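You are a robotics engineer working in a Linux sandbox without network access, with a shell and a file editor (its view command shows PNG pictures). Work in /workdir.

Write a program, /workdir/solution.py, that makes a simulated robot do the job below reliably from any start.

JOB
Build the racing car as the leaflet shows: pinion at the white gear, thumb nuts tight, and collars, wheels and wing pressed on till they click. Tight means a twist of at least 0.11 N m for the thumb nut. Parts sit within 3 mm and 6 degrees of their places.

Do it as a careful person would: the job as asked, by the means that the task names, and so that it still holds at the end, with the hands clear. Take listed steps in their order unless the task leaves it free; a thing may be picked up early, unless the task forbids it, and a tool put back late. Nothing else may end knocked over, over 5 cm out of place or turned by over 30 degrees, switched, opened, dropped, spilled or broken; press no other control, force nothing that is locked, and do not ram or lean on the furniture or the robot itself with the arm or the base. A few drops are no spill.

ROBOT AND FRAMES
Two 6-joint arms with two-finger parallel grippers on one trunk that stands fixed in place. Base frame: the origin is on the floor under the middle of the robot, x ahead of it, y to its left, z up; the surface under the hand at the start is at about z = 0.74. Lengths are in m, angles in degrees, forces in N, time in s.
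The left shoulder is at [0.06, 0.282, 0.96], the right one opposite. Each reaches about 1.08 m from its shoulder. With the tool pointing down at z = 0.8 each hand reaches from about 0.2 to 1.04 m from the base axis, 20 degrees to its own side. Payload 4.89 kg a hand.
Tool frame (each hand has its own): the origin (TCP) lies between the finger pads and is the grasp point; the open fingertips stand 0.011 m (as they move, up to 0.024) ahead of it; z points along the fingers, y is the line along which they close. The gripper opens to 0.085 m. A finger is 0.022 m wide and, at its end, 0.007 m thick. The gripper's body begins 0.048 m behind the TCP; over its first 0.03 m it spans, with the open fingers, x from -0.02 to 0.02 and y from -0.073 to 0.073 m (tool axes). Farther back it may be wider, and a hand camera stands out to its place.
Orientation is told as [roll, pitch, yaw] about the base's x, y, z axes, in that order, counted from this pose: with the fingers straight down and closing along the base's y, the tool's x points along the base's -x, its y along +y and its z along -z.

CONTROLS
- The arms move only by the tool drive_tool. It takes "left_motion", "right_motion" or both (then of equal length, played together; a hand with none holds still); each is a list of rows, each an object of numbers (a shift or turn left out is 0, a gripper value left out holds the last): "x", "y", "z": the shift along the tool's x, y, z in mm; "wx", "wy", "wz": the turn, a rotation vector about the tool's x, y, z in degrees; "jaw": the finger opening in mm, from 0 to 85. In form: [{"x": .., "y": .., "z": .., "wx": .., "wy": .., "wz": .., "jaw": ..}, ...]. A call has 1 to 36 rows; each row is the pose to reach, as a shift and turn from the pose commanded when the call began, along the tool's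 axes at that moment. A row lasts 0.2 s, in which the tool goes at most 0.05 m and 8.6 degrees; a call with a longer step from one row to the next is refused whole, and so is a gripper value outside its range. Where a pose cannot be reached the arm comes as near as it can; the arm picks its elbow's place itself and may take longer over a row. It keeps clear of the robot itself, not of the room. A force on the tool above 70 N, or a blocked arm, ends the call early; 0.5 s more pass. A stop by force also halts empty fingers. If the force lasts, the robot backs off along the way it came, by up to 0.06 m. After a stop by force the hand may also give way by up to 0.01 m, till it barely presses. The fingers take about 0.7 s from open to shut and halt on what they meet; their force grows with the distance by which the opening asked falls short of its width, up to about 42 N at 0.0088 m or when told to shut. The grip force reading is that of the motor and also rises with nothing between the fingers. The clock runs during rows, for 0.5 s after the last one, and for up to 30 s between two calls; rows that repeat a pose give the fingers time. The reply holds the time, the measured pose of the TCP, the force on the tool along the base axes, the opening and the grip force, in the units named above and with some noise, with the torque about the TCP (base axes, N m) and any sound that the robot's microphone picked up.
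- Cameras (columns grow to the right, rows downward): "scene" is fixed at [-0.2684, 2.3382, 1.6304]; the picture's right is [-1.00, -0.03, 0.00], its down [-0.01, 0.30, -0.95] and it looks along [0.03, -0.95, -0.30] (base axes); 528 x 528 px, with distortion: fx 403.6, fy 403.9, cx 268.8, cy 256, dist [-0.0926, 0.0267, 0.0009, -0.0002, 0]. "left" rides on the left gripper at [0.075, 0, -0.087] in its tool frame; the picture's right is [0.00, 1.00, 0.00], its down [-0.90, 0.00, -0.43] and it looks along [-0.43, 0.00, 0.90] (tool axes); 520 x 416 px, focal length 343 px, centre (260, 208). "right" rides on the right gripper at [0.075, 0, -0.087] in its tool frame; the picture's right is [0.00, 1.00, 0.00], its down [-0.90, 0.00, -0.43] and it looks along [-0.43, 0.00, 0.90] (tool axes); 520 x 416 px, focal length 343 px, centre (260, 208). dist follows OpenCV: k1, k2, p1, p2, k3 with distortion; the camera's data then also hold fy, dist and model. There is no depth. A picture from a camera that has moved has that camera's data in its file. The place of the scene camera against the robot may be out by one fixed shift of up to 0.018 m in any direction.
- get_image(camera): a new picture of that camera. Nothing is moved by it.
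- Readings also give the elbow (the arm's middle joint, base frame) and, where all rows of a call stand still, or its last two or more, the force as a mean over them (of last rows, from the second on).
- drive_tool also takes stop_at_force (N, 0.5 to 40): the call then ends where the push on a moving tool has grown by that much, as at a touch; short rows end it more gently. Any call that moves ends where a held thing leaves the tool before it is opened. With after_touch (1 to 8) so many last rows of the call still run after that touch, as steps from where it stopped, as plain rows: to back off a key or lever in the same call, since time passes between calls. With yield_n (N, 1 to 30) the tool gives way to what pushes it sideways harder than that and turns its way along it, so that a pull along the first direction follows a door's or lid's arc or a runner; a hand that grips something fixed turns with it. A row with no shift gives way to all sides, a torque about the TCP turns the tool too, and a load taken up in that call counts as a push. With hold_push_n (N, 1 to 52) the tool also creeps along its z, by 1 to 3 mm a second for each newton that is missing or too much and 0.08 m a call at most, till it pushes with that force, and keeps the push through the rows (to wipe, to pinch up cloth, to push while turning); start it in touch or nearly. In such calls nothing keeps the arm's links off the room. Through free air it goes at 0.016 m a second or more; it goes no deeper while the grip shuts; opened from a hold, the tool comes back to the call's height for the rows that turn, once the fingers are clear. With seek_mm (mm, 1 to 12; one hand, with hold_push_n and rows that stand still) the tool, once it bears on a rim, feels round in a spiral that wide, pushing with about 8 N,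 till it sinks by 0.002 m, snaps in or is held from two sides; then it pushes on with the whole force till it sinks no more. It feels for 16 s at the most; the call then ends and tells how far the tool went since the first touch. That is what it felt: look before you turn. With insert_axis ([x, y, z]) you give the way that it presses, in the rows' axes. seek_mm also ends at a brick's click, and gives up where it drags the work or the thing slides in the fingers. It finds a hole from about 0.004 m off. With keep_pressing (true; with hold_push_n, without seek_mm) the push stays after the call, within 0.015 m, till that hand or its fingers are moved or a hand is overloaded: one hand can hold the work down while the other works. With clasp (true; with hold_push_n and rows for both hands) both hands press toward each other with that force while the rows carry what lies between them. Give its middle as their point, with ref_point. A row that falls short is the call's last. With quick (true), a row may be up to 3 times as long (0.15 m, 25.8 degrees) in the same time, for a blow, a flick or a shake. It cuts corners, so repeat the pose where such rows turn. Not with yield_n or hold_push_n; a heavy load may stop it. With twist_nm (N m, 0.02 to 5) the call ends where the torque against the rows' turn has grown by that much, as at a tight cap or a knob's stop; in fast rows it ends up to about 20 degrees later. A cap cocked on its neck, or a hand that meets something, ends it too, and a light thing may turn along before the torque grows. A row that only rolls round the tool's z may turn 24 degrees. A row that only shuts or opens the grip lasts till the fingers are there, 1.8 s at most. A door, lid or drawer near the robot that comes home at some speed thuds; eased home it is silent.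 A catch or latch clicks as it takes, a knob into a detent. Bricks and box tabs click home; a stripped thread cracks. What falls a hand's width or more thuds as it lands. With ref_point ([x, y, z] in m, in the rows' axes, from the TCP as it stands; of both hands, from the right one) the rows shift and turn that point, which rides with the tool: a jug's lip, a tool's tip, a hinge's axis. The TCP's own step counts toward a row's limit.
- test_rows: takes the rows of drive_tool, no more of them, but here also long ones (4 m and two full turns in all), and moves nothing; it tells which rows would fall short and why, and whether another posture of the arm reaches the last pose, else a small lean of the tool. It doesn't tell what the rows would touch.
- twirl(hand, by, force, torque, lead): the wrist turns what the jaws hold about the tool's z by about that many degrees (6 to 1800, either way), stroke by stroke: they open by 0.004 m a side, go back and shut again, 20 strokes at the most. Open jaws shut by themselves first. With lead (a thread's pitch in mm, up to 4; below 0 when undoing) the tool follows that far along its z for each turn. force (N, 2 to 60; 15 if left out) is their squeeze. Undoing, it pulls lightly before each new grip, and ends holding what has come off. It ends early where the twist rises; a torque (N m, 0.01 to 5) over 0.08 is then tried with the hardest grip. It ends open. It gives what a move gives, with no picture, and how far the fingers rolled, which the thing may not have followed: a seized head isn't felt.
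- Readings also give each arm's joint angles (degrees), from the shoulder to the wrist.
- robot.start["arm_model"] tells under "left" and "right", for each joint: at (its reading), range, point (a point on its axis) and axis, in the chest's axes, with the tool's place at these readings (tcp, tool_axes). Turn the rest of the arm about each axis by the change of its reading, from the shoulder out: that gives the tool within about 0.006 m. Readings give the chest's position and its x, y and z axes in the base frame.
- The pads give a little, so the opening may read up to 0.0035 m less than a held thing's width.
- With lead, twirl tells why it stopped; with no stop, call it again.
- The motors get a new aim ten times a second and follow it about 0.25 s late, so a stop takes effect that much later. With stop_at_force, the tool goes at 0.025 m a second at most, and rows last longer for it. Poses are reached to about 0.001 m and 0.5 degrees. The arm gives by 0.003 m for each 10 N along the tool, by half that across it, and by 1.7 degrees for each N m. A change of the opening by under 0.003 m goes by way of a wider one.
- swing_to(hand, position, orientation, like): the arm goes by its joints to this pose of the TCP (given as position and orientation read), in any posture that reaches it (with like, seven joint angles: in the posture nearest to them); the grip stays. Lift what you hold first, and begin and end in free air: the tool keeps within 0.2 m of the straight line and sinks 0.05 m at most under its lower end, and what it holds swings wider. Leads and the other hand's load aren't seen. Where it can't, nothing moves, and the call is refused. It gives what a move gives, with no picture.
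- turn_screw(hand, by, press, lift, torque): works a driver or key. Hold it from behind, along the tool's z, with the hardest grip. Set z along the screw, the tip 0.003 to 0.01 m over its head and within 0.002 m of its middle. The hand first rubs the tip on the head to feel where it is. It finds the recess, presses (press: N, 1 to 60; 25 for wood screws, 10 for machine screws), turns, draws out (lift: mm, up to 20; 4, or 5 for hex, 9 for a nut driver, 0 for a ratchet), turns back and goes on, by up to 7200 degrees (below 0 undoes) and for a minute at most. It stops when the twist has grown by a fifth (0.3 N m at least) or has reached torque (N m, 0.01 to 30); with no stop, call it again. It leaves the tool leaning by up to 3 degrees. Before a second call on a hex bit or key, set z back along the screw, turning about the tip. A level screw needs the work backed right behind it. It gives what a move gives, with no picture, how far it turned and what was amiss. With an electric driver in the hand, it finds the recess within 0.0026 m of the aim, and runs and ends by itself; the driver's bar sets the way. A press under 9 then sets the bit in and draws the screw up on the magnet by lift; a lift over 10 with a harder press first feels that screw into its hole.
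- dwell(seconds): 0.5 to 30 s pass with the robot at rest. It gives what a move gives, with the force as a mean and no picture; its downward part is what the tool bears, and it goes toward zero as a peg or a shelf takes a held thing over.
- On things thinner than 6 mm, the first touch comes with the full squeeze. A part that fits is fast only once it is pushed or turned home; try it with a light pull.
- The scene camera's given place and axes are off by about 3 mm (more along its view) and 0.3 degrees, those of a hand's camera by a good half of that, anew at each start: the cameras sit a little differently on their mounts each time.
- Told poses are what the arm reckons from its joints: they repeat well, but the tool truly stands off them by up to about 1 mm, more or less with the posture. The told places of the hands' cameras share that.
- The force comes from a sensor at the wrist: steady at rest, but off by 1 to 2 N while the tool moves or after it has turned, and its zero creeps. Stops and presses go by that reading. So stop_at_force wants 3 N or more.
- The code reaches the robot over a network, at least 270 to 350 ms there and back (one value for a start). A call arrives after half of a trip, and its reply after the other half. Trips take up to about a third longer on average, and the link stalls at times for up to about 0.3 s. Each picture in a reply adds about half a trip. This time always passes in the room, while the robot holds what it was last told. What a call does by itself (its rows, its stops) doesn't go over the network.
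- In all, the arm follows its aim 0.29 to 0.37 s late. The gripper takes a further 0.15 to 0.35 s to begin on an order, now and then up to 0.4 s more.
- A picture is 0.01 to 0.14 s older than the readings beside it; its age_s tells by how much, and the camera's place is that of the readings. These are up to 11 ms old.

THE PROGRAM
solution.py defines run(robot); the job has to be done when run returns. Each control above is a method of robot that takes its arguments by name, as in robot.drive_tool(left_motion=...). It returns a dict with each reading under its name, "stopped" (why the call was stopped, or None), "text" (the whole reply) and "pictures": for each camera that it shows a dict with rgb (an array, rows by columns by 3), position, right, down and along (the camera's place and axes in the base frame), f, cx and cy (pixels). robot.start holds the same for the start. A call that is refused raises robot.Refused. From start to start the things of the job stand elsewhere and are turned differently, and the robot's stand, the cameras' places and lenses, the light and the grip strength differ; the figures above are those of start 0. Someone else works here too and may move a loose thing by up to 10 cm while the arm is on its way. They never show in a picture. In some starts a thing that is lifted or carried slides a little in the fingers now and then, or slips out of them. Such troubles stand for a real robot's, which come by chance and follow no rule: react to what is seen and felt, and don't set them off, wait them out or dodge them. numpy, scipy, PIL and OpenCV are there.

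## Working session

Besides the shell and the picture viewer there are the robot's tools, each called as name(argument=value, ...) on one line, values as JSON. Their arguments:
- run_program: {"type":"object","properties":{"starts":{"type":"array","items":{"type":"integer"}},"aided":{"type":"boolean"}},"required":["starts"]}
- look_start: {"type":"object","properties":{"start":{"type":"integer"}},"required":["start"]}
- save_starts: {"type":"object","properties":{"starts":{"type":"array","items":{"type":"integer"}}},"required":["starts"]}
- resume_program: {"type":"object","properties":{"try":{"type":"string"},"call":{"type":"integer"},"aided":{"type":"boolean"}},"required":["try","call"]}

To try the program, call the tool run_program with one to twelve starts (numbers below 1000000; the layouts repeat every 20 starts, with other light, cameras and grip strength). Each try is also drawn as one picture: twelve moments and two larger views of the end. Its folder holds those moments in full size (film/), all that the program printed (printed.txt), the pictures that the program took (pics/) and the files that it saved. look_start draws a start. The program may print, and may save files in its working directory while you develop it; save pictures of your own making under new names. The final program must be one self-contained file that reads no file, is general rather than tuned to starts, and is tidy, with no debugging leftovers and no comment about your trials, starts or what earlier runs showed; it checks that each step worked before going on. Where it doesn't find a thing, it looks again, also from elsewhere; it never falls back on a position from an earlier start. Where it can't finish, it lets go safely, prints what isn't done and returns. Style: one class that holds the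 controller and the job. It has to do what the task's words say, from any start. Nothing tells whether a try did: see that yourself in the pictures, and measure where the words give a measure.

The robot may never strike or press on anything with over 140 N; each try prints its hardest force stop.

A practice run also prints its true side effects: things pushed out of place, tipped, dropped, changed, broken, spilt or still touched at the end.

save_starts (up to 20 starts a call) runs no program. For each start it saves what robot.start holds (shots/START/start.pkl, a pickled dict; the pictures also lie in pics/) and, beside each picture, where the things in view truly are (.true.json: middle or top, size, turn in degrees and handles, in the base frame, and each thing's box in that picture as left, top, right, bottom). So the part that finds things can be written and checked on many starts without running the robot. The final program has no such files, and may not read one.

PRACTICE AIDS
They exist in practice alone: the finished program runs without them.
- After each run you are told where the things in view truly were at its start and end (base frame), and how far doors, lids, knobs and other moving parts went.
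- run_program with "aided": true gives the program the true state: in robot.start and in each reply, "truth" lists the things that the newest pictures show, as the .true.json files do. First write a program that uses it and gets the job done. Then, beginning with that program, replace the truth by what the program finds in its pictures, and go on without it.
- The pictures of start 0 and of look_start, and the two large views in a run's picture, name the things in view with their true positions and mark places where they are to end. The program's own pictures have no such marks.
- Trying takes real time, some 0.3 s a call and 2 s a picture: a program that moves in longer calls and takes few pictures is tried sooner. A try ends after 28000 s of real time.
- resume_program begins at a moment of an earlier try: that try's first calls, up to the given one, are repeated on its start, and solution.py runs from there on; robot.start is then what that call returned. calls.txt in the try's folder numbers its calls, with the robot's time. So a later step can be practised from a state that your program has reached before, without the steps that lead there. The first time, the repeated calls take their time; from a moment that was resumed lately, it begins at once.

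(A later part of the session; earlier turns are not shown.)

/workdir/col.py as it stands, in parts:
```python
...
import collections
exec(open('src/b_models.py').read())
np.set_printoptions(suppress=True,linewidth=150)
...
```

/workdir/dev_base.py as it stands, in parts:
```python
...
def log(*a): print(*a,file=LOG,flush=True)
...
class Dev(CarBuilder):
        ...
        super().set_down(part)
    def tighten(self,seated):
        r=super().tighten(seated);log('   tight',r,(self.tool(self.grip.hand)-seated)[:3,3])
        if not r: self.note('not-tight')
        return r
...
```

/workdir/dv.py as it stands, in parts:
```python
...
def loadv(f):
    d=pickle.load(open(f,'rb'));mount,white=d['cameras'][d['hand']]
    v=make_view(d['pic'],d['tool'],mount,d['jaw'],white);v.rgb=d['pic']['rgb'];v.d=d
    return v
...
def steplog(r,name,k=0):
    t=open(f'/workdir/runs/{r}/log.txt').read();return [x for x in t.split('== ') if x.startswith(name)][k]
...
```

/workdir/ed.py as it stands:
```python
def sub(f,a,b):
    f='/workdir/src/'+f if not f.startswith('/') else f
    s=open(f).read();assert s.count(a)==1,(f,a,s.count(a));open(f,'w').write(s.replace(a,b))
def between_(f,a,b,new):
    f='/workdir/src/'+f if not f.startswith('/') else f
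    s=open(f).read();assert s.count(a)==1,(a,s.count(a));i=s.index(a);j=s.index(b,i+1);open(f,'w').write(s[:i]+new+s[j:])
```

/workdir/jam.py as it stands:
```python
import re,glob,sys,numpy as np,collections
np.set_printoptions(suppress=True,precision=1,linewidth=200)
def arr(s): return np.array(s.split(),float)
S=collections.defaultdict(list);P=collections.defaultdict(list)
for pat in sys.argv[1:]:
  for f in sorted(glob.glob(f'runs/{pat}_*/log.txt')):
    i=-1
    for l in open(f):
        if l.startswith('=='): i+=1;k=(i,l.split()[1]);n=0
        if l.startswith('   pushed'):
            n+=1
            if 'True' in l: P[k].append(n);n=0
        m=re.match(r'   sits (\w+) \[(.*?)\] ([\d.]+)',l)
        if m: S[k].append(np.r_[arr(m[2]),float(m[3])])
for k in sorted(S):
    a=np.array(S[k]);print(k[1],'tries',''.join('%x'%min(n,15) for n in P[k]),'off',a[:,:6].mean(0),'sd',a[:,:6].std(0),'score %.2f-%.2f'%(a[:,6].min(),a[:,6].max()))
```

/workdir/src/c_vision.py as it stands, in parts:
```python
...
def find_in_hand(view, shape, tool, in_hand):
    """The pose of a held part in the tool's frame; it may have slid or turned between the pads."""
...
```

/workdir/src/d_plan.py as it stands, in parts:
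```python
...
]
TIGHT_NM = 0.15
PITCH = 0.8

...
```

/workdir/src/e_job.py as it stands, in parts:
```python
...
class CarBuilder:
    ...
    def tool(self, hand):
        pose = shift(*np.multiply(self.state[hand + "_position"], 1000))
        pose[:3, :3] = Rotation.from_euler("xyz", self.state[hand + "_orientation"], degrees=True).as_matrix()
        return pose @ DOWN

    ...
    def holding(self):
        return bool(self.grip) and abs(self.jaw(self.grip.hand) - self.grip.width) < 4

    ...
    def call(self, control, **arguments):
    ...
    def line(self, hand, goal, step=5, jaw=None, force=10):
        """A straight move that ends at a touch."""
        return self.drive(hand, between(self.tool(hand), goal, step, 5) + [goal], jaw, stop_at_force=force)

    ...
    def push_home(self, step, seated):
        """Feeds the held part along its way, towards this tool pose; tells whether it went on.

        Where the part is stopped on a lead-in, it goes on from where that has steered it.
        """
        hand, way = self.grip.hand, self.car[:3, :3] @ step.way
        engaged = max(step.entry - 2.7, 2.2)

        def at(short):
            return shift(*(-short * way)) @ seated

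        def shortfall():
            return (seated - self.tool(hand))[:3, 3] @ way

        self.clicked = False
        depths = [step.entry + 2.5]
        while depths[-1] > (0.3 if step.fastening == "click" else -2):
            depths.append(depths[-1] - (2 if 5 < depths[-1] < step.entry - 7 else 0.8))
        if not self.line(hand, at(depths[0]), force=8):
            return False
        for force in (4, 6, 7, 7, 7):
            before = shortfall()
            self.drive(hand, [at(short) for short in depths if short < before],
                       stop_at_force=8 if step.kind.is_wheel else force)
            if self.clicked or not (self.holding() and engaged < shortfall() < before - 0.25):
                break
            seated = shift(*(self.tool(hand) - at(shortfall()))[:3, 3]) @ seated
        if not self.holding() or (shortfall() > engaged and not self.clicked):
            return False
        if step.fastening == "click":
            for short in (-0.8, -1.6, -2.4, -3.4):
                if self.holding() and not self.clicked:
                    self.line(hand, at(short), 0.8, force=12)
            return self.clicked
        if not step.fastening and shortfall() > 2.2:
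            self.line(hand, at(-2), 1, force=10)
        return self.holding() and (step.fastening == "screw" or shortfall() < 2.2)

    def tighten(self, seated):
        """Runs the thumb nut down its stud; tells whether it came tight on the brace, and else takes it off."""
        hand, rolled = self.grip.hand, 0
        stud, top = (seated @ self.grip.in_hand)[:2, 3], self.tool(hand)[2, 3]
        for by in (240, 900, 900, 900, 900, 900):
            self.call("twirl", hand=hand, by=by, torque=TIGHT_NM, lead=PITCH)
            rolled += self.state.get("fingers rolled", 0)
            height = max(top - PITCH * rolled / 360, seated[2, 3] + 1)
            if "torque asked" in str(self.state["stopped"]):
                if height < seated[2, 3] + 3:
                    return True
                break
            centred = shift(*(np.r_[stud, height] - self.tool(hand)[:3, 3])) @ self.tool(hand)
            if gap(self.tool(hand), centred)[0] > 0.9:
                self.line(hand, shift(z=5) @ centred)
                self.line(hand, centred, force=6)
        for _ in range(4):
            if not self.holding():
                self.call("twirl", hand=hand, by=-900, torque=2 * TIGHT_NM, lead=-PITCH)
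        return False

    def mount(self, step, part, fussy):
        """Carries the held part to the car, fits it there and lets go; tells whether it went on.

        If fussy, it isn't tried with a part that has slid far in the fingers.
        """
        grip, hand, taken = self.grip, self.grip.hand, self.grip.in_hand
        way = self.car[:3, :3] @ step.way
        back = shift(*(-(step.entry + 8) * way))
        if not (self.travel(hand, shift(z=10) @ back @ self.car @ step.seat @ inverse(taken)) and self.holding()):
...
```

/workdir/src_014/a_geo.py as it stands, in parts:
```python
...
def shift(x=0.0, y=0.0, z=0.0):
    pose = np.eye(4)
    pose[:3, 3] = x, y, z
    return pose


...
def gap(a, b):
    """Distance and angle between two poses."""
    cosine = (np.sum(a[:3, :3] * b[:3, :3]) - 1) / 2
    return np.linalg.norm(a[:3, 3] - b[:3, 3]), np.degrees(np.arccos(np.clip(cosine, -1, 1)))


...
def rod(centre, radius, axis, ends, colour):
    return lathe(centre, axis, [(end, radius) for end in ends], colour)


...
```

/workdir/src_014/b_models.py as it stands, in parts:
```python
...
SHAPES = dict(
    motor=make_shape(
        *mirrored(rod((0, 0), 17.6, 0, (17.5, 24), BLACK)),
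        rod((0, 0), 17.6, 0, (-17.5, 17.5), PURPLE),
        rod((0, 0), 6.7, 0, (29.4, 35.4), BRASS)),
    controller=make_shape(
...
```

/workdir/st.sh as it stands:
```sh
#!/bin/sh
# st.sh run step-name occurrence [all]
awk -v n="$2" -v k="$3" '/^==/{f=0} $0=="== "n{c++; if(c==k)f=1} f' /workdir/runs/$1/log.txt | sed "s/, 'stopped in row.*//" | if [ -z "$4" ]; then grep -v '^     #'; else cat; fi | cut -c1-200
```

```bash
cd /workdir; cat > pj.sh <<'E'
#!/bin/sh
./st.sh $1 $2 $3 all | grep -E 'push|touch|find_in|grip|sits|tight' | sed -e 's/^ *//' -e 's/t=[0-9.]* //' -e "s/{'stopped': //" -e 's/true-est//' | cut -c1-110 | head -${4:-40}
E
chmod +x pj.sh; ./pj.sh 015_start123 motor 1; ./pj.sh 015_start125 motor 1 14; ./pj.sh 015_start128 nut 2; ./pj.sh 015_start128 servo 1 4
```

```text
grip left cost 5.1 w 35.5 slant 7 relay False cam [-1.  0. -0.] [-0.   0.  19.8]
find_in_hand [ 1.4  0.1 -1.9] [-0.   1.5  0.1] 0.63
push at [-0.2 -0.2 -0.3]  [-0.9  0.7  9.8] yaw -90.0/-89.9 tilt 1
#30 drive l 19 [4] p=[ 0.3 78.  39.4] F=[ 0.1  1.6 -2.2] w=35.5 'touch row 13'
pushed False off [-0.1  0.3  2.8]
find_in_hand [ 0.  0. -0.] [-0.   0.1 -0. ] 0.57
push at [ 0.3 -0.1 -0.1]  [ 0.2 -0.5 -1.9] yaw -90.0/-89.9 tilt 2
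#35 drive l 19 [4] p=[ 0.4 78.5 39. ] F=[-0.9 -0.6  0.2] w=35.5 'touch row 16'
pushed False off [-1.   0.9  2.3]
find_in_hand [ 0.  0. -0.] [-0.  0.  0.] 0.55
push at [ 0.5 -0.1  0. ]  [ 0.5 -0.7 -2.4] yaw -90.0/-90.3 tilt 2
#40 drive l 19 [4] p=[ 0.9 77.5 46.1] F=[ 0.   0.8 -0.6] w=35.5 'touch row 8 '
#41 drive l 16 [6] p=[ 0.4 78.  39.1] F=[0.  1.2 1. ] w=35.5 'touch row 12'
pushed False off [-1.1 -0.   2.4]
find_in_hand [ 0. -0. -0.] [-0.   0.1  0. ] 0.53
push at [ 0.8  0.1 -0. ]  [ 0.4 -0.4 -2.1] yaw -90.0/-90.3 tilt 2
#46 drive l 20 [4] p=[ 1.6 77.9 47.2] F=[-0.2  0.1  0.5] w=35.5 'touch row 8 '
#47 drive l 18 [6] p=[ 0.9 78.3 46. ] F=[-0.1  0.9  0. ] w=35.5 'touch row 7 '
#48 drive l 16 [7] p=[ 0.5 78.1 45.6] F=[ 0.4  1.3 -0.9] w=35.5 'touch row 7 '
#49 drive l 16 [7] p=[ 0.8 78.2 39.1] F=[0.8 3.2 1.4] w=35.5 'touch row 15'
pushed True off [-1.   0.8  1.8]
sits True [1.2 0.2 0.6 0.1 0.1 0.4] 0.45  [ 0.4 -1.1  0.2] yaw -90.0/-90.0 tilt 0
grip left cost 5.2 w 35.5 slant 7 relay False cam [-1.  0. -0.] [-0.   0.  19.8]
find_in_hand [ 1.8  0.1 -2.1] [-0.   1.3  0. ] 0.60
push at [-1.   0.2  0.1]  [ 0.2 -1.3  8.4] yaw -90.0/-90.1 tilt 0
#30 drive l 19 [4] p=[ 0.2 77.9 39.7] F=[-0.4  0.2  0.6] w=35.6 'touch row 16'
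pushed False off [-0.2  0.   2.3]
find_in_hand [ 0.   0.  -0.1] [-0.   0.1  0.1] 0.51
push at [-0.5 -0.   0.1]  [ 0.5 -0.5 -2.1] yaw -90.0/-90.1 tilt 1
#35 drive l 20 [4] p=[ 0.6 77.2 39.4] F=[ 0.9 -0.1  0.2] w=35.6 'touch row 18'
pushed False off [-0.4 -0.1  2.3]
find_in_hand [-0.1 -0.  -0.1] [-0.   0.7  0. ] 0.55
push at [ 0.2 -0.1  0.1]  [-0.3 -1.2 -2.5] yaw -90.0/-90.2 tilt 1
#40 drive l 20 [4] p=[ 1.6 78.2 47.5] F=[0.2 0.2 0.7] w=35.6 'touch row 7 '
#41 drive l 17 [6] p=[ 0.6 78.  39.2] F=[-0.2  0.7  0.3] w=35.6 'touch row 15'
pushed True off [-1.2  0.3  1.9]
grip right cost 6.2 w 17 slant 0 relay False cam [-0.5 -0.9 -0. ] [ 0.  -0.  21.8]
find_in_hand [-0.1  0.  -0. ] [-0.  0.  0.] 0.60
push at [-0.5 -0.2 -0.1]  [ 3.1 -0.1  7.7] yaw -43.0/-90.1 tilt 1
#220 drive r 19 [4] p=[-55.5  25.8  58.7] F=[-0.9  0.   0.2] w=18.0 'touch row 8 '
#221 drive r 15 [6] p=[-55.3  26.   58.4] F=[-0.7  0.2  0.1] w=18.0 'touch row 6 '
#222 drive r 15 [7] p=[-55.4  25.7  58.2] F=[-0.5  0.4  0.5] w=18.0 'touch row 7 '
pushed False off [-0.2 -0.4  8.5]
find_in_hand [ 0. -0. -0.] [ 0.   0.1 -0. ] 0.60
push at [-0.1  0.4 -0.2]  [ 0.7 -1.  -0.3] yaw -43.0/-90.1 tilt 1
#226 drive r 19 [4] p=[-55.3  26.1  58.9] F=[-1.   0.4  0.3] w=18.0 'touch row 8 '
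#227 drive r 15 [6] p=[-55.5  26.3  58.8] F=[-1.   0.2  0.4] w=18.0 'touch row 6 '
pushed False off [-0.6 -0.4  9.2]
find_in_hand [-0.  0.  0.] [ 0.  0. -0.] 0.59
push at [ 0.2  0.8 -0.2]  [ 1.  -0.3  0.4] yaw -43.0/-90.2 tilt 1
#231 drive r 20 [4] p=[-55.1  26.1  58.8] F=[-0.3  0.3  0.5] w=18.0 'touch row 9 '
#232 drive r 15 [6] p=[-55.2  25.9  58.6] F=[-0.4  0.6  0.7] w=18.0 'touch row 6 '
pushed False off [-0.6 -1.2  9.1]
find_in_hand [ 0.1 -0.  -0. ] [ 0.   0.1 -0. ] 0.58
push at [ 0.2  0.9 -0.4]  [ 1.4 -0.7 -0.3] yaw -43.0/-90.2 tilt 1
#236 drive r 20 [4] p=[-54.5  26.9  59.7] F=[0.  0.1 1. ] w=18.0 'touch row 6 '
#237 drive r 17 [6] p=[-55.   26.9  59.2] F=[-1.8  1.5  0.7] w=18.0 'touch row 8 '
#238 drive r 16 [7] p=[-55.1  26.9  59.1] F=[-1.   0.8  0.8] w=18.0 'touch row 7 '
pushed False off [-0.5 -0.2  9.7]
find_in_hand [-0.  0. -0.] [ 0.  0. -0.] 0.60
push at [-1.1 -1.5 -0.2]  [ 1.  -0.4 -0.5] yaw -43.0/-90.1 tilt 1
#242 drive r 19 [4] p=[-55.8  24.8  55.8] F=[0.5 0.7 0.2] w=18.0 'touch row 13'
pushed True off [0.2 0.  6.2]
tight True [ 0.5 -0.6  0.6]
sits True [-0.2  0.2  0.2 -0.4 -0.3 -0. ] 0.50  [ 0.9 -0.5  1. ] yaw -74.0/-90.0 tilt 0
grip left cost 6.3 w 36.0 slant 0 relay False cam [-0. -1. -0.] [-0.   0.  20.2]
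find_in_hand [-0.7 -0.1  4.9] [-0.  2.  0.] 0.30
!! regrip
#112 drive l 16 [4] p=[-289.7  -13.     7.7] F=[0.1 0.3 0.8] w=36.0 'touch row 11'
```

```bash
cd /workdir; cat > e1.py <<'E'
from ed import *
J='e_job.py';P='d_plan.py'
sub(J,'''        engaged = max(step.entry - 2.7, 2.2)
''','''        engaged, home = max(step.entry - 2.7, 2.2), np.clip(0.3 * step.entry, 2.2, 3.2)
''')
sub(J,'''before - 0.25):
                break
            seated = shift(*(self.tool(hand) - at(shortfall()))[:3, 3]) @ seated
''','''before - 0.15):
                break
            steered = (self.tool(hand) - seated)[:3, 3] + 0.4 * np.clip(self.state[hand + "_contact_force"], -1.2, 1.2)
            seated = shift(*(steered - (steered @ way) * way)) @ seated
''')
sub(J,'''        if not step.fastening and shortfall() > 2.2:''','''        if not step.fastening and shortfall() > home:''')
sub(J,'''or shortfall() < 2.2)''','''or shortfall() < home)''')
between_(J,'    def tighten','    def mount','''    def twirl(self, hand, by, torque):
        """Turns a nut along its thread; tells whether the twist rose to this torque."""
        self.call("twirl", hand=hand, by=by, torque=torque, lead=PITCH if by > 0 else -PITCH)
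        return "torque asked" in str(self.state["stopped"])

    def tighten(self, seated):
        """Runs the thumb nut down its stud; tells whether it came tight on the brace, and else takes it off.

        The wrist reads more twist than the nut bears, so a snug nut is turned on to a firmer twist.
        """
        hand, rolled = self.grip.hand, 0
        stud, top = (seated @ self.grip.in_hand)[:2, 3], self.tool(hand)[2, 3]
        for by in (240, 900, 900, 900, 900, 900):
            snug = self.twirl(hand, by, SNUG_NM)
            rolled += self.state.get("fingers rolled", 0)
            height = max(top - PITCH * rolled / 360, seated[2, 3] + 1)
            if snug and height > seated[2, 3] + 3:
                break
            centred = shift(*(np.r_[stud, height] - self.tool(hand)[:3, 3])) @ self.tool(hand)
            if gap(self.tool(hand), centred)[0] > 0.9:
                self.line(hand, shift(z=5) @ centred)
                self.line(hand, centred, force=6)
            if snug:
                self.twirl(hand, 200, FIRM_NM)
                if self.twirl(hand, 90, SNUG_NM):
                    return True
        for _ in range(4):
            if not self.holding():
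                self.twirl(hand, -900, 2 * FIRM_NM)
        return False

''')
sub(J,'''stud, top = (seated @ self.grip.in_hand)[:2, 3]''','''stud, top = (self.tool(hand) @ self.grip.in_hand)[:2, 3]''')
sub(P,'TIGHT_NM = 0.15\n','SNUG_NM = 0.14\nFIRM_NM = 0.26\n')
sub('b_models.py','''rod((0, 0), 17.6, 0, (17.5, 24), BLACK)),
        rod((0, 0), 17.6, 0, (-17.5''','''rod((0, 0), 17.85, 0, (17.5, 24), BLACK)),
        rod((0, 0), 17.85, 0, (-17.5''')
sub('/workdir/dev_base.py','''    def tighten(self,seated):
        r=super().tighten(seated);''','''    def twirl(self,h,by,tq):
        r=super().twirl(h,by,tq)
        if (r or tq>.2) and self.truth:
            tr=self.robot.get_image(camera=h)['truth'];self.n+=1;T=self.tool(h)
            log('   nutyaw',tq,r,self.state.get('fingers rolled'),[t['yaw'] for t in tr if t['name']=='thumb nut' and np.linalg.norm(np.array(t['centre'])*1000-T[:3,3])<40])
        return r
    def tighten(self,seated):
        log('   gripforce',self.state[self.grip.hand+'_grip_force'])
        r=super().tighten(seated);''')
E
python e1.py; cat > t17.py <<'E'
from dv import *
for r in sorted(glob.glob('runs/01[45]_*')):
    r=r[5:];t=steplog(r,'motor');n=int(re.findall(r'#(\d+) photo \w+\n   find_in_hand',t)[0])
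    v=loadv(f'runs/{r}/v{n:03d}.pkl');d=v.d;ih=find_in_hand(v,SHAPES['motor'],d['tool'],d['in_hand'])
    print(r,(ih-d['in_hand'])[:3,3],end='; ')
E
python t17.py; ./mk.sh dev_base.py
```

```text
014_start123 [-0.23  0.04 -0.1 ]; 014_start124 [-0.01  0.    0.04]; 014_start125 [ 0.13  0.03 -0.05]; 014_start127 [0.54 0.13 0.13]; 014_start128 [0.51 0.06 0.02]; 014_start129 [ 0.13  0.03 -0.07]; 014_start130 [ 0.52 -0.02 -0.02]; 014_start131 [-0.14 -0.03 -0.18]; 014_start132 [0.29 0.16 0.08]; 014_start133 [-0.31 -0.   -0.14]; 014_start138 [ 0.21 -0.    0.01]; 014_start139 [-0.08  0.05  0.01]; 015_start123 [ 0.03  0.09 -0.13]; 015_start125 [ 0.11  0.04 -0.09]; 015_start128 [ 0.3  -0.02 -0.07]; 
```

run_program(starts=[140,146,147,151,152,154,156,157,141,142], aided=true)

```text
start 140: the program ran to its end; ended at 1169 s after 350 calls; force stops 0; side effects: none; picture: runs/018_start140/film.png
truly, at the start (base frame, m): electric motor middle [0.756, 0.263, 0.758], turned -116.0 degrees; steering servo middle [0.684, 0.335, 0.755], turned 44.0 degrees; radio receiver middle [0.795, 0.088, 0.747], turned 12.0 degrees; speed controller middle [0.502, -0.113, 0.75], turned 149.0 degrees; flat battery middle [0.79, -0.158, 0.749], turned 85.0 degrees; battery brace middle [0.829, -0.402, 0.746], turned 160.0 degrees; foam bumper middle [0.886, 0.304, 0.748], turned -54.0 degrees; rear wing middle [0.871, 0.166, 0.753], turned -91.0 degrees; thumb nut middle [0.719, -0.234, 0.745], turned 96.0 degrees; post collar middle [0.699, 0.216, 0.744], turned 159.0 degrees; narrow foam wheel middle [0.562, 0.131, 0.765], turned -151.0 degrees; wide foam wheel middle [0.803, 0.152, 0.765], turned -161.0 degrees; thumb nut middle [0.902, -0.321, 0.745],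 turned -119.0 degrees; post collar middle [0.668, -0.362, 0.744], turned -175.0 degrees; narrow foam wheel middle [0.561, -0.171, 0.765], turned -10.0 degrees; wide foam wheel middle [0.797, -0.251, 0.765], turned 10.0 degrees
truly, at the end (base frame, m): electric motor middle [0.806, -0.046, 0.787], turned -90.0 degrees; speed controller middle [0.702, -0.06, 0.778], turned 90.0 degrees; flat battery middle [0.751, -0.04, 0.777], turned -91.0 degrees; battery brace middle [0.752, -0.04, 0.792], turned -91.0 degrees; foam bumper middle [0.604, -0.039, 0.775], turned -91.0 degrees; rear wing middle [0.855, -0.041, 0.823], turned -90.0 degrees; thumb nut middle [0.751, -0.095, 0.797], turned 19.0 degrees; narrow foam wheel middle [0.635, 0.03, 0.783], turned 180.0 degrees; wide foam wheel middle [0.831, 0.024, 0.783], turned 180.0 degrees; thumb nut middle [0.752, 0.015, 0.797], turned -176.0 degrees; narrow foam wheel middle [0.634, -0.109, 0.783], turned 0.0 degrees; wide foam wheel middle [0.83, -0.106, 0.783], turned 0.0 degrees; bump stop middle [0.7, -0.498, 0.746], turned -90.0 degrees; threaded collar middle [0.7, -0.56, 0.744], turned -90.0 degrees
receiver ok jam
collar ok pick-failed gone search
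The car is built.

start 146: the program ran to its end; ended at 1244 s after 366 calls; force stops 0; side effects: none; picture: runs/018_start146/film.png
truly, at the start (base frame, m): electric motor middle [0.782, 0.386, 0.758], turned -19.0 degrees; steering servo middle [0.698, 0.489, 0.755], turned -134.0 degrees; radio receiver middle [0.907, 0.443, 0.747], turned -137.0 degrees; speed controller middle [0.634, 0.072, 0.75], turned 32.0 degrees; flat battery middle [0.518, -0.052, 0.749], turned 159.0 degrees; battery brace middle [0.824, -0.185, 0.746], turned -152.0 degrees; foam bumper middle [0.791, 0.479, 0.748], turned 72.0 degrees; rear wing middle [0.873, 0.32, 0.753], turned -90.0 degrees; thumb nut middle [0.922, -0.278, 0.745], turned -28.0 degrees; post collar middle [0.666, 0.298, 0.744], turned -81.0 degrees; narrow foam wheel middle [0.784, 0.232, 0.765], turned 174.0 degrees; wide foam wheel middle [0.812, 0.319, 0.765], turned 177.0 degrees; thumb nut middle [0.957, -0.216, 0.745], turned 21.0 degrees; post collar middle [0.704, -0.114, 0.744], turned -46.0 degrees; narrow foam wheel middle [0.637, 0.004, 0.765], turned 9.0 degrees; wide foam wheel middle [0.848, -0.064, 0.765], turned 12.0 degrees
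truly, at the end (base frame, m): electric motor middle [0.806, 0.104, 0.787], turned -90.0 degrees; steering servo middle [0.663, 0.11, 0.783], turned -90.0 degrees; radio receiver middle [0.702, 0.131, 0.775], turned -90.0 degrees; speed controller middle [0.702, 0.09, 0.778], turned 90.0 degrees; flat battery middle [0.752, 0.109, 0.777], turned 90.0 degrees; battery brace middle [0.752, 0.109, 0.792], turned -90.0 degrees; foam bumper middle [0.605, 0.111, 0.775], turned -91.0 degrees; rear wing middle [0.855, 0.109, 0.823], turned -90.0 degrees; thumb nut middle [0.752, 0.165, 0.797], turned -147.0 degrees; narrow foam wheel middle [0.635, 0.18, 0.783], turned 180.0 degrees; wide foam wheel middle [0.831, 0.174, 0.783], turned 180.0 degrees; thumb nut middle [0.752, 0.055, 0.797], turned 47.0 degrees; narrow foam wheel middle [0.635, 0.041, 0.783], turned 0.0 degrees; wide foam wheel middle [0.83, 0.044, 0.783], turned 0.0 degrees; shock body middle [0.724, -0.475, 0.762], turned -90.0 degrees; threaded collar middle [0.7, -0.41, 0.744], turned -90.0 degrees
controller ok relay2 DROP search
nut ok relay
The car is built.

start 147: the program ran to its end; ended at 1117 s after 323 calls; force stops 0; side effects: none; picture: runs/018_start147/film.png
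truly, at the start (base frame, m): electric motor middle [0.759, 0.381, 0.758], turned 80.0 degrees; steering servo middle [0.582, 0.12, 0.755], turned 85.0 degrees; radio receiver middle [0.518, 0.301, 0.747], turned -91.0 degrees; speed controller middle [0.737, -0.183, 0.75], turned 88.0 degrees; flat battery middle [0.768, -0.102, 0.749], turned 167.0 degrees; battery brace middle [0.742, -0.367, 0.746], turned 156.0 degrees; foam bumper middle [0.726, 0.119, 0.748], turned -159.0 degrees; rear wing middle [0.871, 0.243, 0.753], turned -90.0 degrees; thumb nut middle [0.89, -0.227, 0.745], turned 162.0 degrees; narrow foam wheel middle [0.665, 0.202, 0.765], turned -171.0 degrees; wide foam wheel middle [0.802, 0.248, 0.765], turned 174.0 degrees; thumb nut middle [0.852, -0.379, 0.745], turned -51.0 degrees; post collar middle [0.566, -0.256, 0.744], turned -15.0 degrees; narrow foam wheel middle [0.659, -0.221, 0.765], turned -18.0 degrees; wide foam wheel middle [0.807, -0.235, 0.765], turned -26.0 degrees; chock middle [0.659, -0.221, 0.744], turned -108.0 degrees
truly, at the end (base frame, m): electric motor middle [0.806, 0.005, 0.787], turned -90.0 degrees; speed controller middle [0.702, -0.011, 0.778], turned 91.0 degrees; flat battery middle [0.752, 0.01, 0.777], turned -90.0 degrees; battery brace middle [0.752, 0.01, 0.792], turned -90.0 degrees; foam bumper middle [0.603, 0.01, 0.775], turned 90.0 degrees; rear wing middle [0.855, 0.01, 0.823], turned -90.0 degrees; thumb nut middle [0.752, -0.045, 0.797], turned 134.0 degrees; narrow foam wheel middle [0.634, 0.079, 0.783], turned -180.0 degrees; wide foam wheel middle [0.83, 0.075, 0.783], turned -180.0 degrees; thumb nut middle [0.751, 0.065, 0.797], turned -170.0 degrees; narrow foam wheel middle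 [0.635, -0.06, 0.783], turned 0.0 degrees; wide foam wheel middle [0.83, -0.055, 0.783], turned 0.0 degrees; bump stop middle [0.7, -0.448, 0.746], turned -90.0 degrees; threaded collar middle [0.7, -0.51, 0.744], turned -90.0 degrees; shock body middle [0.724, -0.575, 0.762], turned -90.0 degrees
The car is built.

start 151: the program ran to its end; ended at 1155 s after 338 calls; force stops 0; side effects: none; picture: runs/018_start151/film.png
truly, at the start (base frame, m): electric motor middle [0.716, 0.09, 0.758], turned -163.0 degrees; steering servo middle [0.732, 0.255, 0.755], turned -75.0 degrees; radio receiver middle [0.873, 0.272, 0.747], turned 28.0 degrees; speed controller middle [0.593, -0.153, 0.75], turned 8.0 degrees; flat battery middle [0.769, -0.138, 0.749], turned -110.0 degrees; battery brace middle [0.694, -0.386, 0.746], turned -24.0 degrees; foam bumper middle [0.607, 0.232, 0.748], turned -110.0 degrees; rear wing middle [0.8, 0.278, 0.753], turned 105.0 degrees; thumb nut middle [0.664, -0.298, 0.745], turned -25.0 degrees; post collar middle [0.668, 0.326, 0.744], turned -67.0 degrees; narrow foam wheel middle [0.624, 0.109, 0.765], turned 166.0 degrees; wide foam wheel middle [0.753, 0.169, 0.765], turned 179.0 degrees; thumb nut middle [0.849, -0.349, 0.745], turned -151.0 degrees; narrow foam wheel middle [0.576, -0.256, 0.765], turned -10.0 degrees; wide foam wheel middle [0.676, -0.192, 0.765], turned -4.0 degrees; chock middle [0.576, -0.256, 0.744], turned -100.0 degrees
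truly, at the end (base frame, m): electric motor middle [0.756, -0.045, 0.787], turned -90.0 degrees; steering servo middle [0.613, -0.04, 0.783], turned -90.0 degrees; radio receiver middle [0.652, -0.019, 0.775], turned -90.0 degrees; speed controller middle [0.652, -0.06, 0.778], turned -90.0 degrees; flat battery middle [0.702, -0.04, 0.777], turned 90.0 degrees; battery brace middle [0.702, -0.04, 0.792], turned 90.0 degrees; foam bumper middle [0.554, -0.04, 0.775], turned 90.0 degrees; rear wing middle [0.805, -0.04, 0.823], turned -90.0 degrees; thumb nut middle [0.701, -0.095, 0.797], turned -113.0 degrees; narrow foam wheel middle [0.585, 0.029, 0.783], turned 180.0 degrees; wide foam wheel middle [0.78, 0.025, 0.783], turned 180.0 degrees; thumb nut middle [0.702, 0.015, 0.797], turned 134.0 degrees; narrow foam wheel middle [0.584, -0.109, 0.783], turned 0.0 degrees; wide foam wheel middle [0.78, -0.105, 0.783], turned 0.0 degrees; bump stop middle [0.65, -0.498, 0.746], turned -90.0 degrees; threaded collar middle [0.65, -0.56, 0.744], turned -90.0 degrees
collar ok pick-failed search
The car is built.

start 152: the program ran to its end; ended at 1173 s after 343 calls; force stops 0; side effects: none; picture: runs/018_start152/film.png
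truly, at the start (base frame, m): electric motor middle [0.68, 0.148, 0.758], turned -78.0 degrees; steering servo middle [0.857, 0.371, 0.755], turned 97.0 degrees; radio receiver middle [0.79, 0.3, 0.747], turned -13.0 degrees; speed controller middle [0.636, -0.253, 0.75], turned 72.0 degrees; flat battery middle [0.563, -0.025, 0.749], turned -91.0 degrees; battery brace middle [0.739, -0.162, 0.746], turned 92.0 degrees; foam bumper middle [0.506, 0.225, 0.748], turned 148.0 degrees; rear wing middle [0.863, 0.269, 0.753], turned -94.0 degrees; thumb nut middle [0.796, -0.199, 0.745], turned 38.0 degrees; post collar middle [0.612, 0.243, 0.744], turned -158.0 degrees; narrow foam wheel middle [0.67, 0.266, 0.765], turned -179.0 degrees; wide foam wheel middle [0.769, 0.122, 0.765], turned 148.0 degrees; thumb nut middle [0.877, -0.332, 0.745], turned -6.0 degrees; post collar middle [0.673, -0.393, 0.744], turned -15.0 degrees; narrow foam wheel middle [0.647, -0.102, 0.765], turned 13.0 degrees; wide foam wheel middle [0.828, -0.143, 0.765], turned 20.0 degrees
truly, at the end (base frame, m): electric motor middle [0.806, 0.004, 0.787], turned -90.0 degrees; radio receiver middle [0.701, 0.031, 0.775], turned -90.0 degrees; speed controller middle [0.701, -0.011, 0.778], turned 90.0 degrees; flat battery middle [0.752, 0.01, 0.777], turned 90.0 degrees; battery brace middle [0.752, 0.009, 0.792], turned -91.0 degrees; foam bumper middle [0.603, 0.01, 0.775], turned 90.0 degrees; rear wing middle [0.855, 0.009, 0.823], turned -90.0 degrees; thumb nut middle [0.751, -0.045, 0.797], turned -65.0 degrees; narrow foam wheel middle [0.635, 0.079, 0.783], turned 180.0 degrees; wide foam wheel middle [0.83, 0.074, 0.783], turned 180.0 degrees; thumb nut middle [0.752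, 0.065, 0.797], turned -61.0 degrees; narrow foam wheel middle [0.634, -0.059, 0.783], turned 0.0 degrees; wide foam wheel middle [0.83, -0.055, 0.783], turned 0.0 degrees; bump stop middle [0.7, -0.448, 0.746], turned -90.0 degrees; threaded collar middle [0.7, -0.51, 0.744], turned -90.0 degrees; shock body middle [0.724, -0.575, 0.762], turned -90.0 degrees
motor ok pick-failed gone search
The car is built.

start 154: the program ran to its end; ended at 1806 s after 564 calls; force stops 0; side effects: none; picture: runs/018_start154/film.png
truly, at the start (base frame, m): electric motor middle [0.443, 0.054, 0.758], turned 163.0 degrees; steering servo middle [0.671, 0.323, 0.755], turned 77.0 degrees; radio receiver middle [0.869, 0.258, 0.747], turned -142.0 degrees; speed controller middle [0.632, -0.155, 0.75], turned 65.0 degrees; flat battery middle [0.643, -0.24, 0.749], turned -84.0 degrees; battery brace middle [0.562, -0.425, 0.746], turned 88.0 degrees; foam bumper middle [0.601, 0.343, 0.748], turned -103.0 degrees; rear wing middle [0.758, 0.226, 0.753], turned -95.0 degrees; thumb nut middle [0.734, -0.297, 0.745], turned 101.0 degrees; post collar middle [0.587, 0.212, 0.744], turned 53.0 degrees; narrow foam wheel middle [0.442, 0.12, 0.765], turned 146.0 degrees; wide foam wheel middle [0.741, 0.067, 0.765], turned 178.0 degrees; thumb nut middle [0.847, -0.357, 0.745], turned -175.0 degrees; post collar middle [0.501, -0.206, 0.744], turned -99.0 degrees; narrow foam wheel middle [0.501, -0.254, 0.765], turned -17.0 degrees; wide foam wheel middle [0.724, -0.209, 0.765], turned 11.0 degrees
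truly, at the end (base frame, m): flat battery middle [0.652, -0.04, 0.777], turned 90.0 degrees; foam bumper middle [0.504, -0.041, 0.775], turned 90.0 degrees; rear wing middle [0.739, 0.229, 0.75], turned -95.0 degrees; narrow foam wheel middle [0.535, 0.029, 0.783], turned -180.0 degrees; wide foam wheel middle [0.73, 0.024, 0.783], turned -180.0 degrees; narrow foam wheel middle [0.535, -0.11, 0.783], turned 0.0 degrees; wide foam wheel middle [0.73, -0.105, 0.783], turned 0.0 degrees; bump stop middle [0.6, -0.498, 0.746], turned -90.0 degrees; threaded collar middle [0.6, -0.56, 0.744], turned -90.0 degrees; chock middle [0.501, -0.254, 0.744], turned -107.0 degrees; shock body middle [0.624, -0.625, 0.762], turned -90.0 degrees; shock rest middle [0.61, -0.625, 0.752], turned -90.0 degrees; spring cup middle [0.67, -0.498, 0.746], turned -90.0 degrees; preload spacer middle [0.67, -0.56, 0.744], turned -90.0 degrees
servo ok gone search
bumper ok jam
collar ok jam12 regrip
wing FAILED DROP search11
Not fitted: wing

start 156: the program ran to its end; ended at 1239 s after 381 calls; force stops 0; side effects: none; picture: runs/018_start156/film.png
truly, at the start (base frame, m): electric motor middle [0.713, 0.227, 0.758], turned -137.0 degrees; steering servo middle [0.618, 0.29, 0.755], turned 66.0 degrees; radio receiver middle [0.577, 0.046, 0.747], turned -69.0 degrees; speed controller middle [0.488, -0.28, 0.75], turned -9.0 degrees; flat battery middle [0.482, -0.091, 0.749], turned -146.0 degrees; battery brace middle [0.46, -0.415, 0.746], turned 160.0 degrees; foam bumper middle [0.464, 0.063, 0.748], turned -97.0 degrees; rear wing middle [0.773, 0.12, 0.753], turned -90.0 degrees; thumb nut middle [0.803, -0.359, 0.745], turned -91.0 degrees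; post collar middle [0.511, 0.102, 0.744], turned 38.0 degrees; narrow foam wheel middle [0.577, 0.171, 0.765], turned 166.0 degrees; wide foam wheel middle [0.703, 0.106, 0.765], turned 152.0 degrees; thumb nut middle [0.751, -0.466, 0.745], turned -49.0 degrees; post collar middle [0.543, -0.325, 0.744], turned -119.0 degrees; narrow foam wheel middle [0.564, -0.254, 0.765], turned -7.0 degrees; wide foam wheel middle [0.68, -0.269, 0.765], turned -23.0 degrees
truly, at the end (base frame, m): electric motor middle [0.706, -0.095, 0.787], turned -90.0 degrees; steering servo middle [0.563, -0.09, 0.783], turned -90.0 degrees; radio receiver middle [0.602, -0.069, 0.775], turned -90.0 degrees; speed controller middle [0.602, -0.11, 0.778], turned 90.0 degrees; flat battery middle [0.652, -0.09, 0.777], turned 90.0 degrees; battery brace middle [0.652, -0.091, 0.792], turned 89.0 degrees; foam bumper middle [0.504, -0.09, 0.775], turned -90.0 degrees; rear wing middle [0.755, -0.091, 0.823], turned -90.0 degrees; thumb nut middle [0.652, -0.145, 0.797], turned 159.0 degrees; narrow foam wheel middle [0.535, -0.02, 0.783], turned 180.0 degrees; wide foam wheel middle [0.731, -0.026, 0.783], turned 180.0 degrees; thumb nut middle [0.652, -0.035, 0.797], turned -168.0 degrees; narrow foam wheel middle [0.535, -0.159, 0.783], turned 0.0 degrees; wide foam wheel middle [0.73, -0.155, 0.783], turned 0.0 degrees; bump stop middle [0.6, -0.548, 0.746], turned -90.0 degrees; threaded collar middle [0.6, -0.61, 0.744], turned -90.0 degrees
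receiver ok pick-failed gone search
servo ok DROP search
narrow ok DROP search
The car is built.

start 157: the program ran to its end; ended at 1169 s after 348 calls; force stops 0; side effects: none; picture: runs/018_start157/film.png
truly, at the start (base frame, m): electric motor middle [0.536, 0.189, 0.758], turned -56.0 degrees; steering servo middle [0.707, 0.443, 0.755], turned 2.0 degrees; radio receiver middle [0.556, 0.384, 0.747], turned -125.0 degrees; flat battery middle [0.69, -0.067, 0.749], turned -17.0 degrees; battery brace middle [0.616, -0.21, 0.746], turned 11.0 degrees; foam bumper middle [0.782, 0.384, 0.748], turned -19.0 degrees; rear wing middle [0.755, 0.228, 0.753], turned -84.0 degrees; thumb nut middle [0.606, -0.286, 0.745], turned 23.0 degrees; narrow foam wheel middle [0.569, 0.29, 0.765], turned -173.0 degrees; wide foam wheel middle [0.654, 0.18, 0.765], turned 175.0 degrees; thumb nut middle [0.776, -0.197, 0.745], turned 28.0 degrees; post collar middle [0.624, -0.339, 0.744], turned 107.0 degrees; narrow foam wheel middle [0.579, -0.137, 0.765], turned 1.0 degrees; wide foam wheel middle [0.694, -0.145, 0.765], turned 3.0 degrees; chock middle [0.579, -0.137, 0.744], turned -89.0 degrees; chock middle [0.569, 0.29, 0.744], turned -83.0 degrees
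truly, at the end (base frame, m): electric motor middle [0.706, 0.054, 0.787], turned -90.0 degrees; steering servo middle [0.563, 0.059, 0.783], turned -90.0 degrees; radio receiver middle [0.602, 0.081, 0.775], turned -90.0 degrees; speed controller middle [0.601, 0.039, 0.778], turned -90.0 degrees; flat battery middle [0.651, 0.059, 0.777], turned -90.0 degrees; battery brace middle [0.652, 0.059, 0.792], turned 90.0 degrees; foam bumper middle [0.504, 0.06, 0.775], turned -90.0 degrees; rear wing middle [0.755, 0.059, 0.823], turned -90.0 degrees; thumb nut middle [0.652, 0.114, 0.797], turned -39.0 degrees; narrow foam wheel middle [0.535, 0.129, 0.783], turned 180.0 degrees; wide foam wheel middle [0.73, 0.124, 0.783], turned 180.0 degrees; thumb nut middle [0.651, 0.004, 0.797], turned -33.0 degrees; narrow foam wheel middle [0.534, -0.01, 0.783], turned 0.0 degrees; wide foam wheel middle [0.73, -0.005, 0.783], turned 0.0 degrees; shock body middle [0.624, -0.525, 0.762], turned -90.0 degrees; threaded collar middle [0.6, -0.46, 0.744], turned -90.0 degrees
motor ok gone search
collar ok gone search
The car is built.

start 141: the program ran to its end; ended at 1090 s after 322 calls; force stops 0; side effects: none; picture: runs/018_start141/film.png
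truly, at the start (base frame, m): electric motor middle [0.684, -0.244, 0.758], turned -66.0 degrees; steering servo middle [0.897, 0.233, 0.755], turned -14.0 degrees; radio receiver middle [0.493, 0.001, 0.747], turned -60.0 degrees; speed controller middle [0.817, -0.391, 0.75], turned -40.0 degrees; flat battery middle [0.484, -0.398, 0.749], turned -122.0 degrees; battery brace middle [0.474, -0.209, 0.746], turned 126.0 degrees; foam bumper middle [0.714, 0.262, 0.748], turned -22.0 degrees; rear wing middle [0.823, 0.12, 0.753], turned -90.0 degrees; thumb nut middle [0.71, -0.376, 0.745], turned -104.0 degrees; post collar middle [0.698, 0.169, 0.744], turned 14.0 degrees; narrow foam wheel middle [0.586, 0.017, 0.765], turned 166.0 degrees; wide foam wheel middle [0.754, 0.152, 0.765], turned -160.0 degrees; thumb nut middle [0.778, -0.498, 0.745], turned -118.0 degrees; post collar middle [0.627, -0.385, 0.744], turned 62.0 degrees; narrow foam wheel middle [0.704, -0.323, 0.765], turned 4.0 degrees; wide foam wheel middle [0.772, -0.262, 0.765], turned -24.0 degrees
truly, at the end (base frame, m): electric motor middle [0.756, -0.096, 0.787], turned -91.0 degrees; speed controller middle [0.651, -0.11, 0.778], turned 90.0 degrees; flat battery middle [0.701, -0.09, 0.777], turned 90.0 degrees; battery brace middle [0.702, -0.091, 0.792], turned -91.0 degrees; rear wing middle [0.805, -0.091, 0.823], turned -90.0 degrees; thumb nut middle [0.701, -0.145, 0.797], turned 135.0 degrees; narrow foam wheel middle [0.584, -0.159, 0.783], turned 0.0 degrees; wide foam wheel middle [0.781, -0.026, 0.783], turned 180.0 degrees; thumb nut middle [0.702, -0.035, 0.797], turned -178.0 degrees; wide foam wheel middle [0.78, -0.156, 0.783], turned 0.0 degrees; bump stop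 middle [0.65, -0.548, 0.746], turned -90.0 degrees; threaded collar middle [0.65, -0.61, 0.744], turned -90.0 degrees; shock body middle [0.674, -0.675, 0.762], turned -90.0 degrees
The car is built.

start 142: the program ran to its end; ended at 1193 s after 358 calls; force stops 0; side effects: none; picture: runs/018_start142/film.png
truly, at the start (base frame, m): electric motor middle [0.673, 0.129, 0.758], turned -134.0 degrees; steering servo middle [0.41, 0.092, 0.755], turned 130.0 degrees; radio receiver middle [0.61, 0.293, 0.747], turned 87.0 degrees; speed controller middle [0.525, -0.304, 0.75], turned 58.0 degrees; flat battery middle [0.74, -0.093, 0.749], turned 69.0 degrees; battery brace middle [0.735, -0.34, 0.746], turned -177.0 degrees; foam bumper middle [0.716, 0.368, 0.748], turned 9.0 degrees; rear wing middle [0.773, 0.22, 0.753], turned -90.0 degrees; thumb nut middle [0.646, -0.139, 0.745], turned 110.0 degrees; post collar middle [0.495, 0.22, 0.744], turned -13.0 degrees; narrow foam wheel middle [0.498, 0.118, 0.765], turned 152.0 degrees; wide foam wheel middle [0.71, 0.215, 0.765], turned -180.0 degrees; thumb nut middle [0.753, -0.285, 0.745], turned 49.0 degrees; narrow foam wheel middle [0.528, -0.179, 0.765], turned -31.0 degrees; wide foam wheel middle [0.712, -0.202, 0.765], turned 5.0 degrees; chock middle [0.498, 0.118, 0.744], turned -118.0 degrees
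truly, at the end (base frame, m): electric motor middle [0.706, 0.005, 0.787], turned -90.0 degrees; steering servo middle [0.563, 0.01, 0.783], turned -90.0 degrees; radio receiver middle [0.602, 0.031, 0.775], turned -90.0 degrees; speed controller middle [0.601, -0.01, 0.778], turned 90.0 degrees; flat battery middle [0.652, 0.01, 0.777], turned -90.0 degrees; battery brace middle [0.652, 0.01, 0.792], turned -90.0 degrees; foam bumper middle [0.503, 0.01, 0.775], turned -90.0 degrees; rear wing middle [0.754, 0.01, 0.823], turned -89.0 degrees; thumb nut middle [0.652, -0.045, 0.797], turned -24.0 degrees; narrow foam wheel middle [0.534, 0.079, 0.783], turned -180.0 degrees; wide foam wheel middle [0.73, 0.075, 0.783], turned -180.0 degrees; thumb nut middle [0.651, 0.065, 0.797], turned 5.0 degrees; narrow foam wheel middle [0.535, -0.06, 0.783], turned 0.0 degrees; wide foam wheel middle [0.73, -0.055, 0.783], turned 0.0 degrees; bump stop middle [0.6, -0.448, 0.746], turned -90.0 degrees; threaded collar middle [0.6, -0.51, 0.744], turned -90.0 degrees
nut ok pick-failed search
collar ok DROP search
The car is built.
```

```bash
cd /workdir; cp -r src src_018; python jam.py 018 | cut -c1-30 | tr '\n' ' '; echo; for r in runs/018_*; do echo -n "${r: -3} "; grep -E 'gripforce|nutyaw' $r/log.txt | sed -e 's/ *gripforce/G/' -e 's/ *nutyaw 0\.//' -e 's/True/T/' -e 's/False/F/' -e 's/\.0//g' | tr '\n' '|'; echo; done; ./st.sh 018_start154 wing 1 | head -14;  ./st.sh 018_start154 wing 1 all | grep -A3 -B3 DROP
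```

```text
motor tries 1111111111 off [ 0 controller tries 1111111111 of receiver tries 2111111111 off  servo tries 1111111111 off [ 0 battery tries 1111111111 off [ brace tries 1111111111 off [-0 nut tries 1111111111 off [ 0.1 nut tries 1111111111 off [-0.1 bumper tries 1111111211 off [  collar tries 1111111d11 off [  collar tries 1111111111 off [  narrow tries 1111111111 off [- narrow tries 1111111111 off [- wide tries 1111111111 off [-0. wide tries 1111111111 off [-0. wing tries 111111111 off [ 0.2 
140 G 43|14 T 130 [29]|26 T 0 [21]|14 T 0 [19]|G 43.2|14 T 120 [-153]|26 T 8 [-174]|14 T 0 [-176]|
141 G 39.3|14 T 132 [150]|26 T 9 [137]|14 T 1 [135]|G 39.8|14 T 101 [-158]|26 T 9 [-177]|14 T 1 [-178]|
142 G 26.9|14 T 140 [-13]|26 F 200 [-27]|14 T 0 [-27]|G 26.7|14 T 112 [19]|26 T 160 [4]|14 T 1 [5]|
146 G 32.5|14 T 123 [57]|26 F 200 [46]|14 T 0 [47]|G 32.8|14 T 104 [-134]|26 F 200 [-147]|14 T 1 [-147]|
147 G 33.2|14 T 147 [144]|26 F 200 [133]|14 T 0 [133]|G 32.5|14 T 113 [-154]|26 F 200 [-171]|14 T 14 [-171]|
151 G 22.6|14 T 130 [-111]|26 F 200 [-115]|14 T 1 [-115]|G 22.9|14 T 146 [137]|26 F 200 [133]|14 T 1 [133]|
152 G 39.4|14 T 149 [-48]|26 T 8 [-65]|14 T 0 [-67]|G 40.1|14 T 120 [-42]|26 T 8 [-59]|14 T 0 [-61]|
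154 G 27.7|14 T 122 [29]|26 F 200 [18]|14 T 1 [19]|G 27.5|14 T 122 [136]|26 F 200 [124]|14 T 0 [124]|
156 G 36.3|14 T 155 [172]|26 T 8 [159]|14 T 0 [158]|G 36.8|14 T 112 [-157]|26 T 1 [-168]|14 T 0 [-169]|
157 G 27|14 T 127 [-30]|26 F 200 [-36]|14 T 21 [-37]|G 26.5|14 T 137 [-29]|26 F 200 [-39]|14 T 0 [-39]|
== wing
   refine True [ 0.6  0.2  0.   0.  -0.   0.1] 0.55 true-est [-0.4 -0.1 -0. ] yaw -95.0/-95.1 tilt 0
   grip left cost 6.0 w 32 slant 0 relay False cam [-1.  0. -0.] [ 0.   0.7 23.6]
  !! DROP
   find_askew [(0.44, [739.0, 229.0, 752.0, 127.0, 117.0, 9.0]), (0.38, [740.0, 228.0, 748.0, 114.0, -127.0, -11.0])]
  !! search
   found [-268.7  113.   -15.6    7.3  178.8   14.4] true-est [ 0.3 -0.1 -1.9] yaw -95.0/85.4 tilt 170
   refine True [-0.2  0.5  0.1 -0.   0.  -0.1] 0.56 true-est [-0.2  0.1 -1.9] yaw -95.0/85.5 tilt 170
   find_askew [(0.55, [739.0, 229.0, 752.0, 116.0, -125.0, -15.0]), (0.54, [739.0, 229.0, 752.0, 115.0, -125.0, -16.0])]
  !! search
   found [-268.5  113.4  -16.   166.6   -6.8   -1.2] true-est [-0.1 -0.  -1.5] yaw -95.0/-94.5 tilt 170
   refine True [ 0.1  0.2  0.  -0.   0.  -0.1] 0.59 true-est [ 0.1  0.1 -1.5] yaw -95.0/-94.4 tilt 170
   find_askew [(0.54, [739.0, 229.0, 751.0, 116.0, -125.0, -15.0]), (0.53, [739.0, 229.0, 751.0, 116.0, -125.0, -14.0])]
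  !! search
     #445 t=1403.0 drive l 11 [8] p=[-265.9  132.7    8.8] F=[ 0.2 -0.2  0.2] w=46.1 
     #446 t=1405.0 drive l 2  p=[-265.9  132.7    9. ] F=[ 0.2 -0.1  0.9] w=32.0 
     #447 t=1407.1 drive l 6 [14] p=[-266.   131.5   31.4] F=[-0.4  0.5 -0.7] w=32.0 
  !! DROP
     #448 t=1410.0 drive l 18  p=[-182.5  130.6  119.1] F=[-0.6 -0.1 -0.2] w=0.0 {'stopped': 'stopped in row 10 (left hand): the held thing left the tool; the commanded pose is now the measured one'
     #449 t=1412.0 drive l 2  p=[-183.6  130.4  119. ] F=[-0.3 -0.5  0.1] w=36.7 
     #450 t=1414.1 drive l 6 [10] p=[-183.6  130.4  143.8] F=[-0.1  0.4 -0.6] w=36.7 
```

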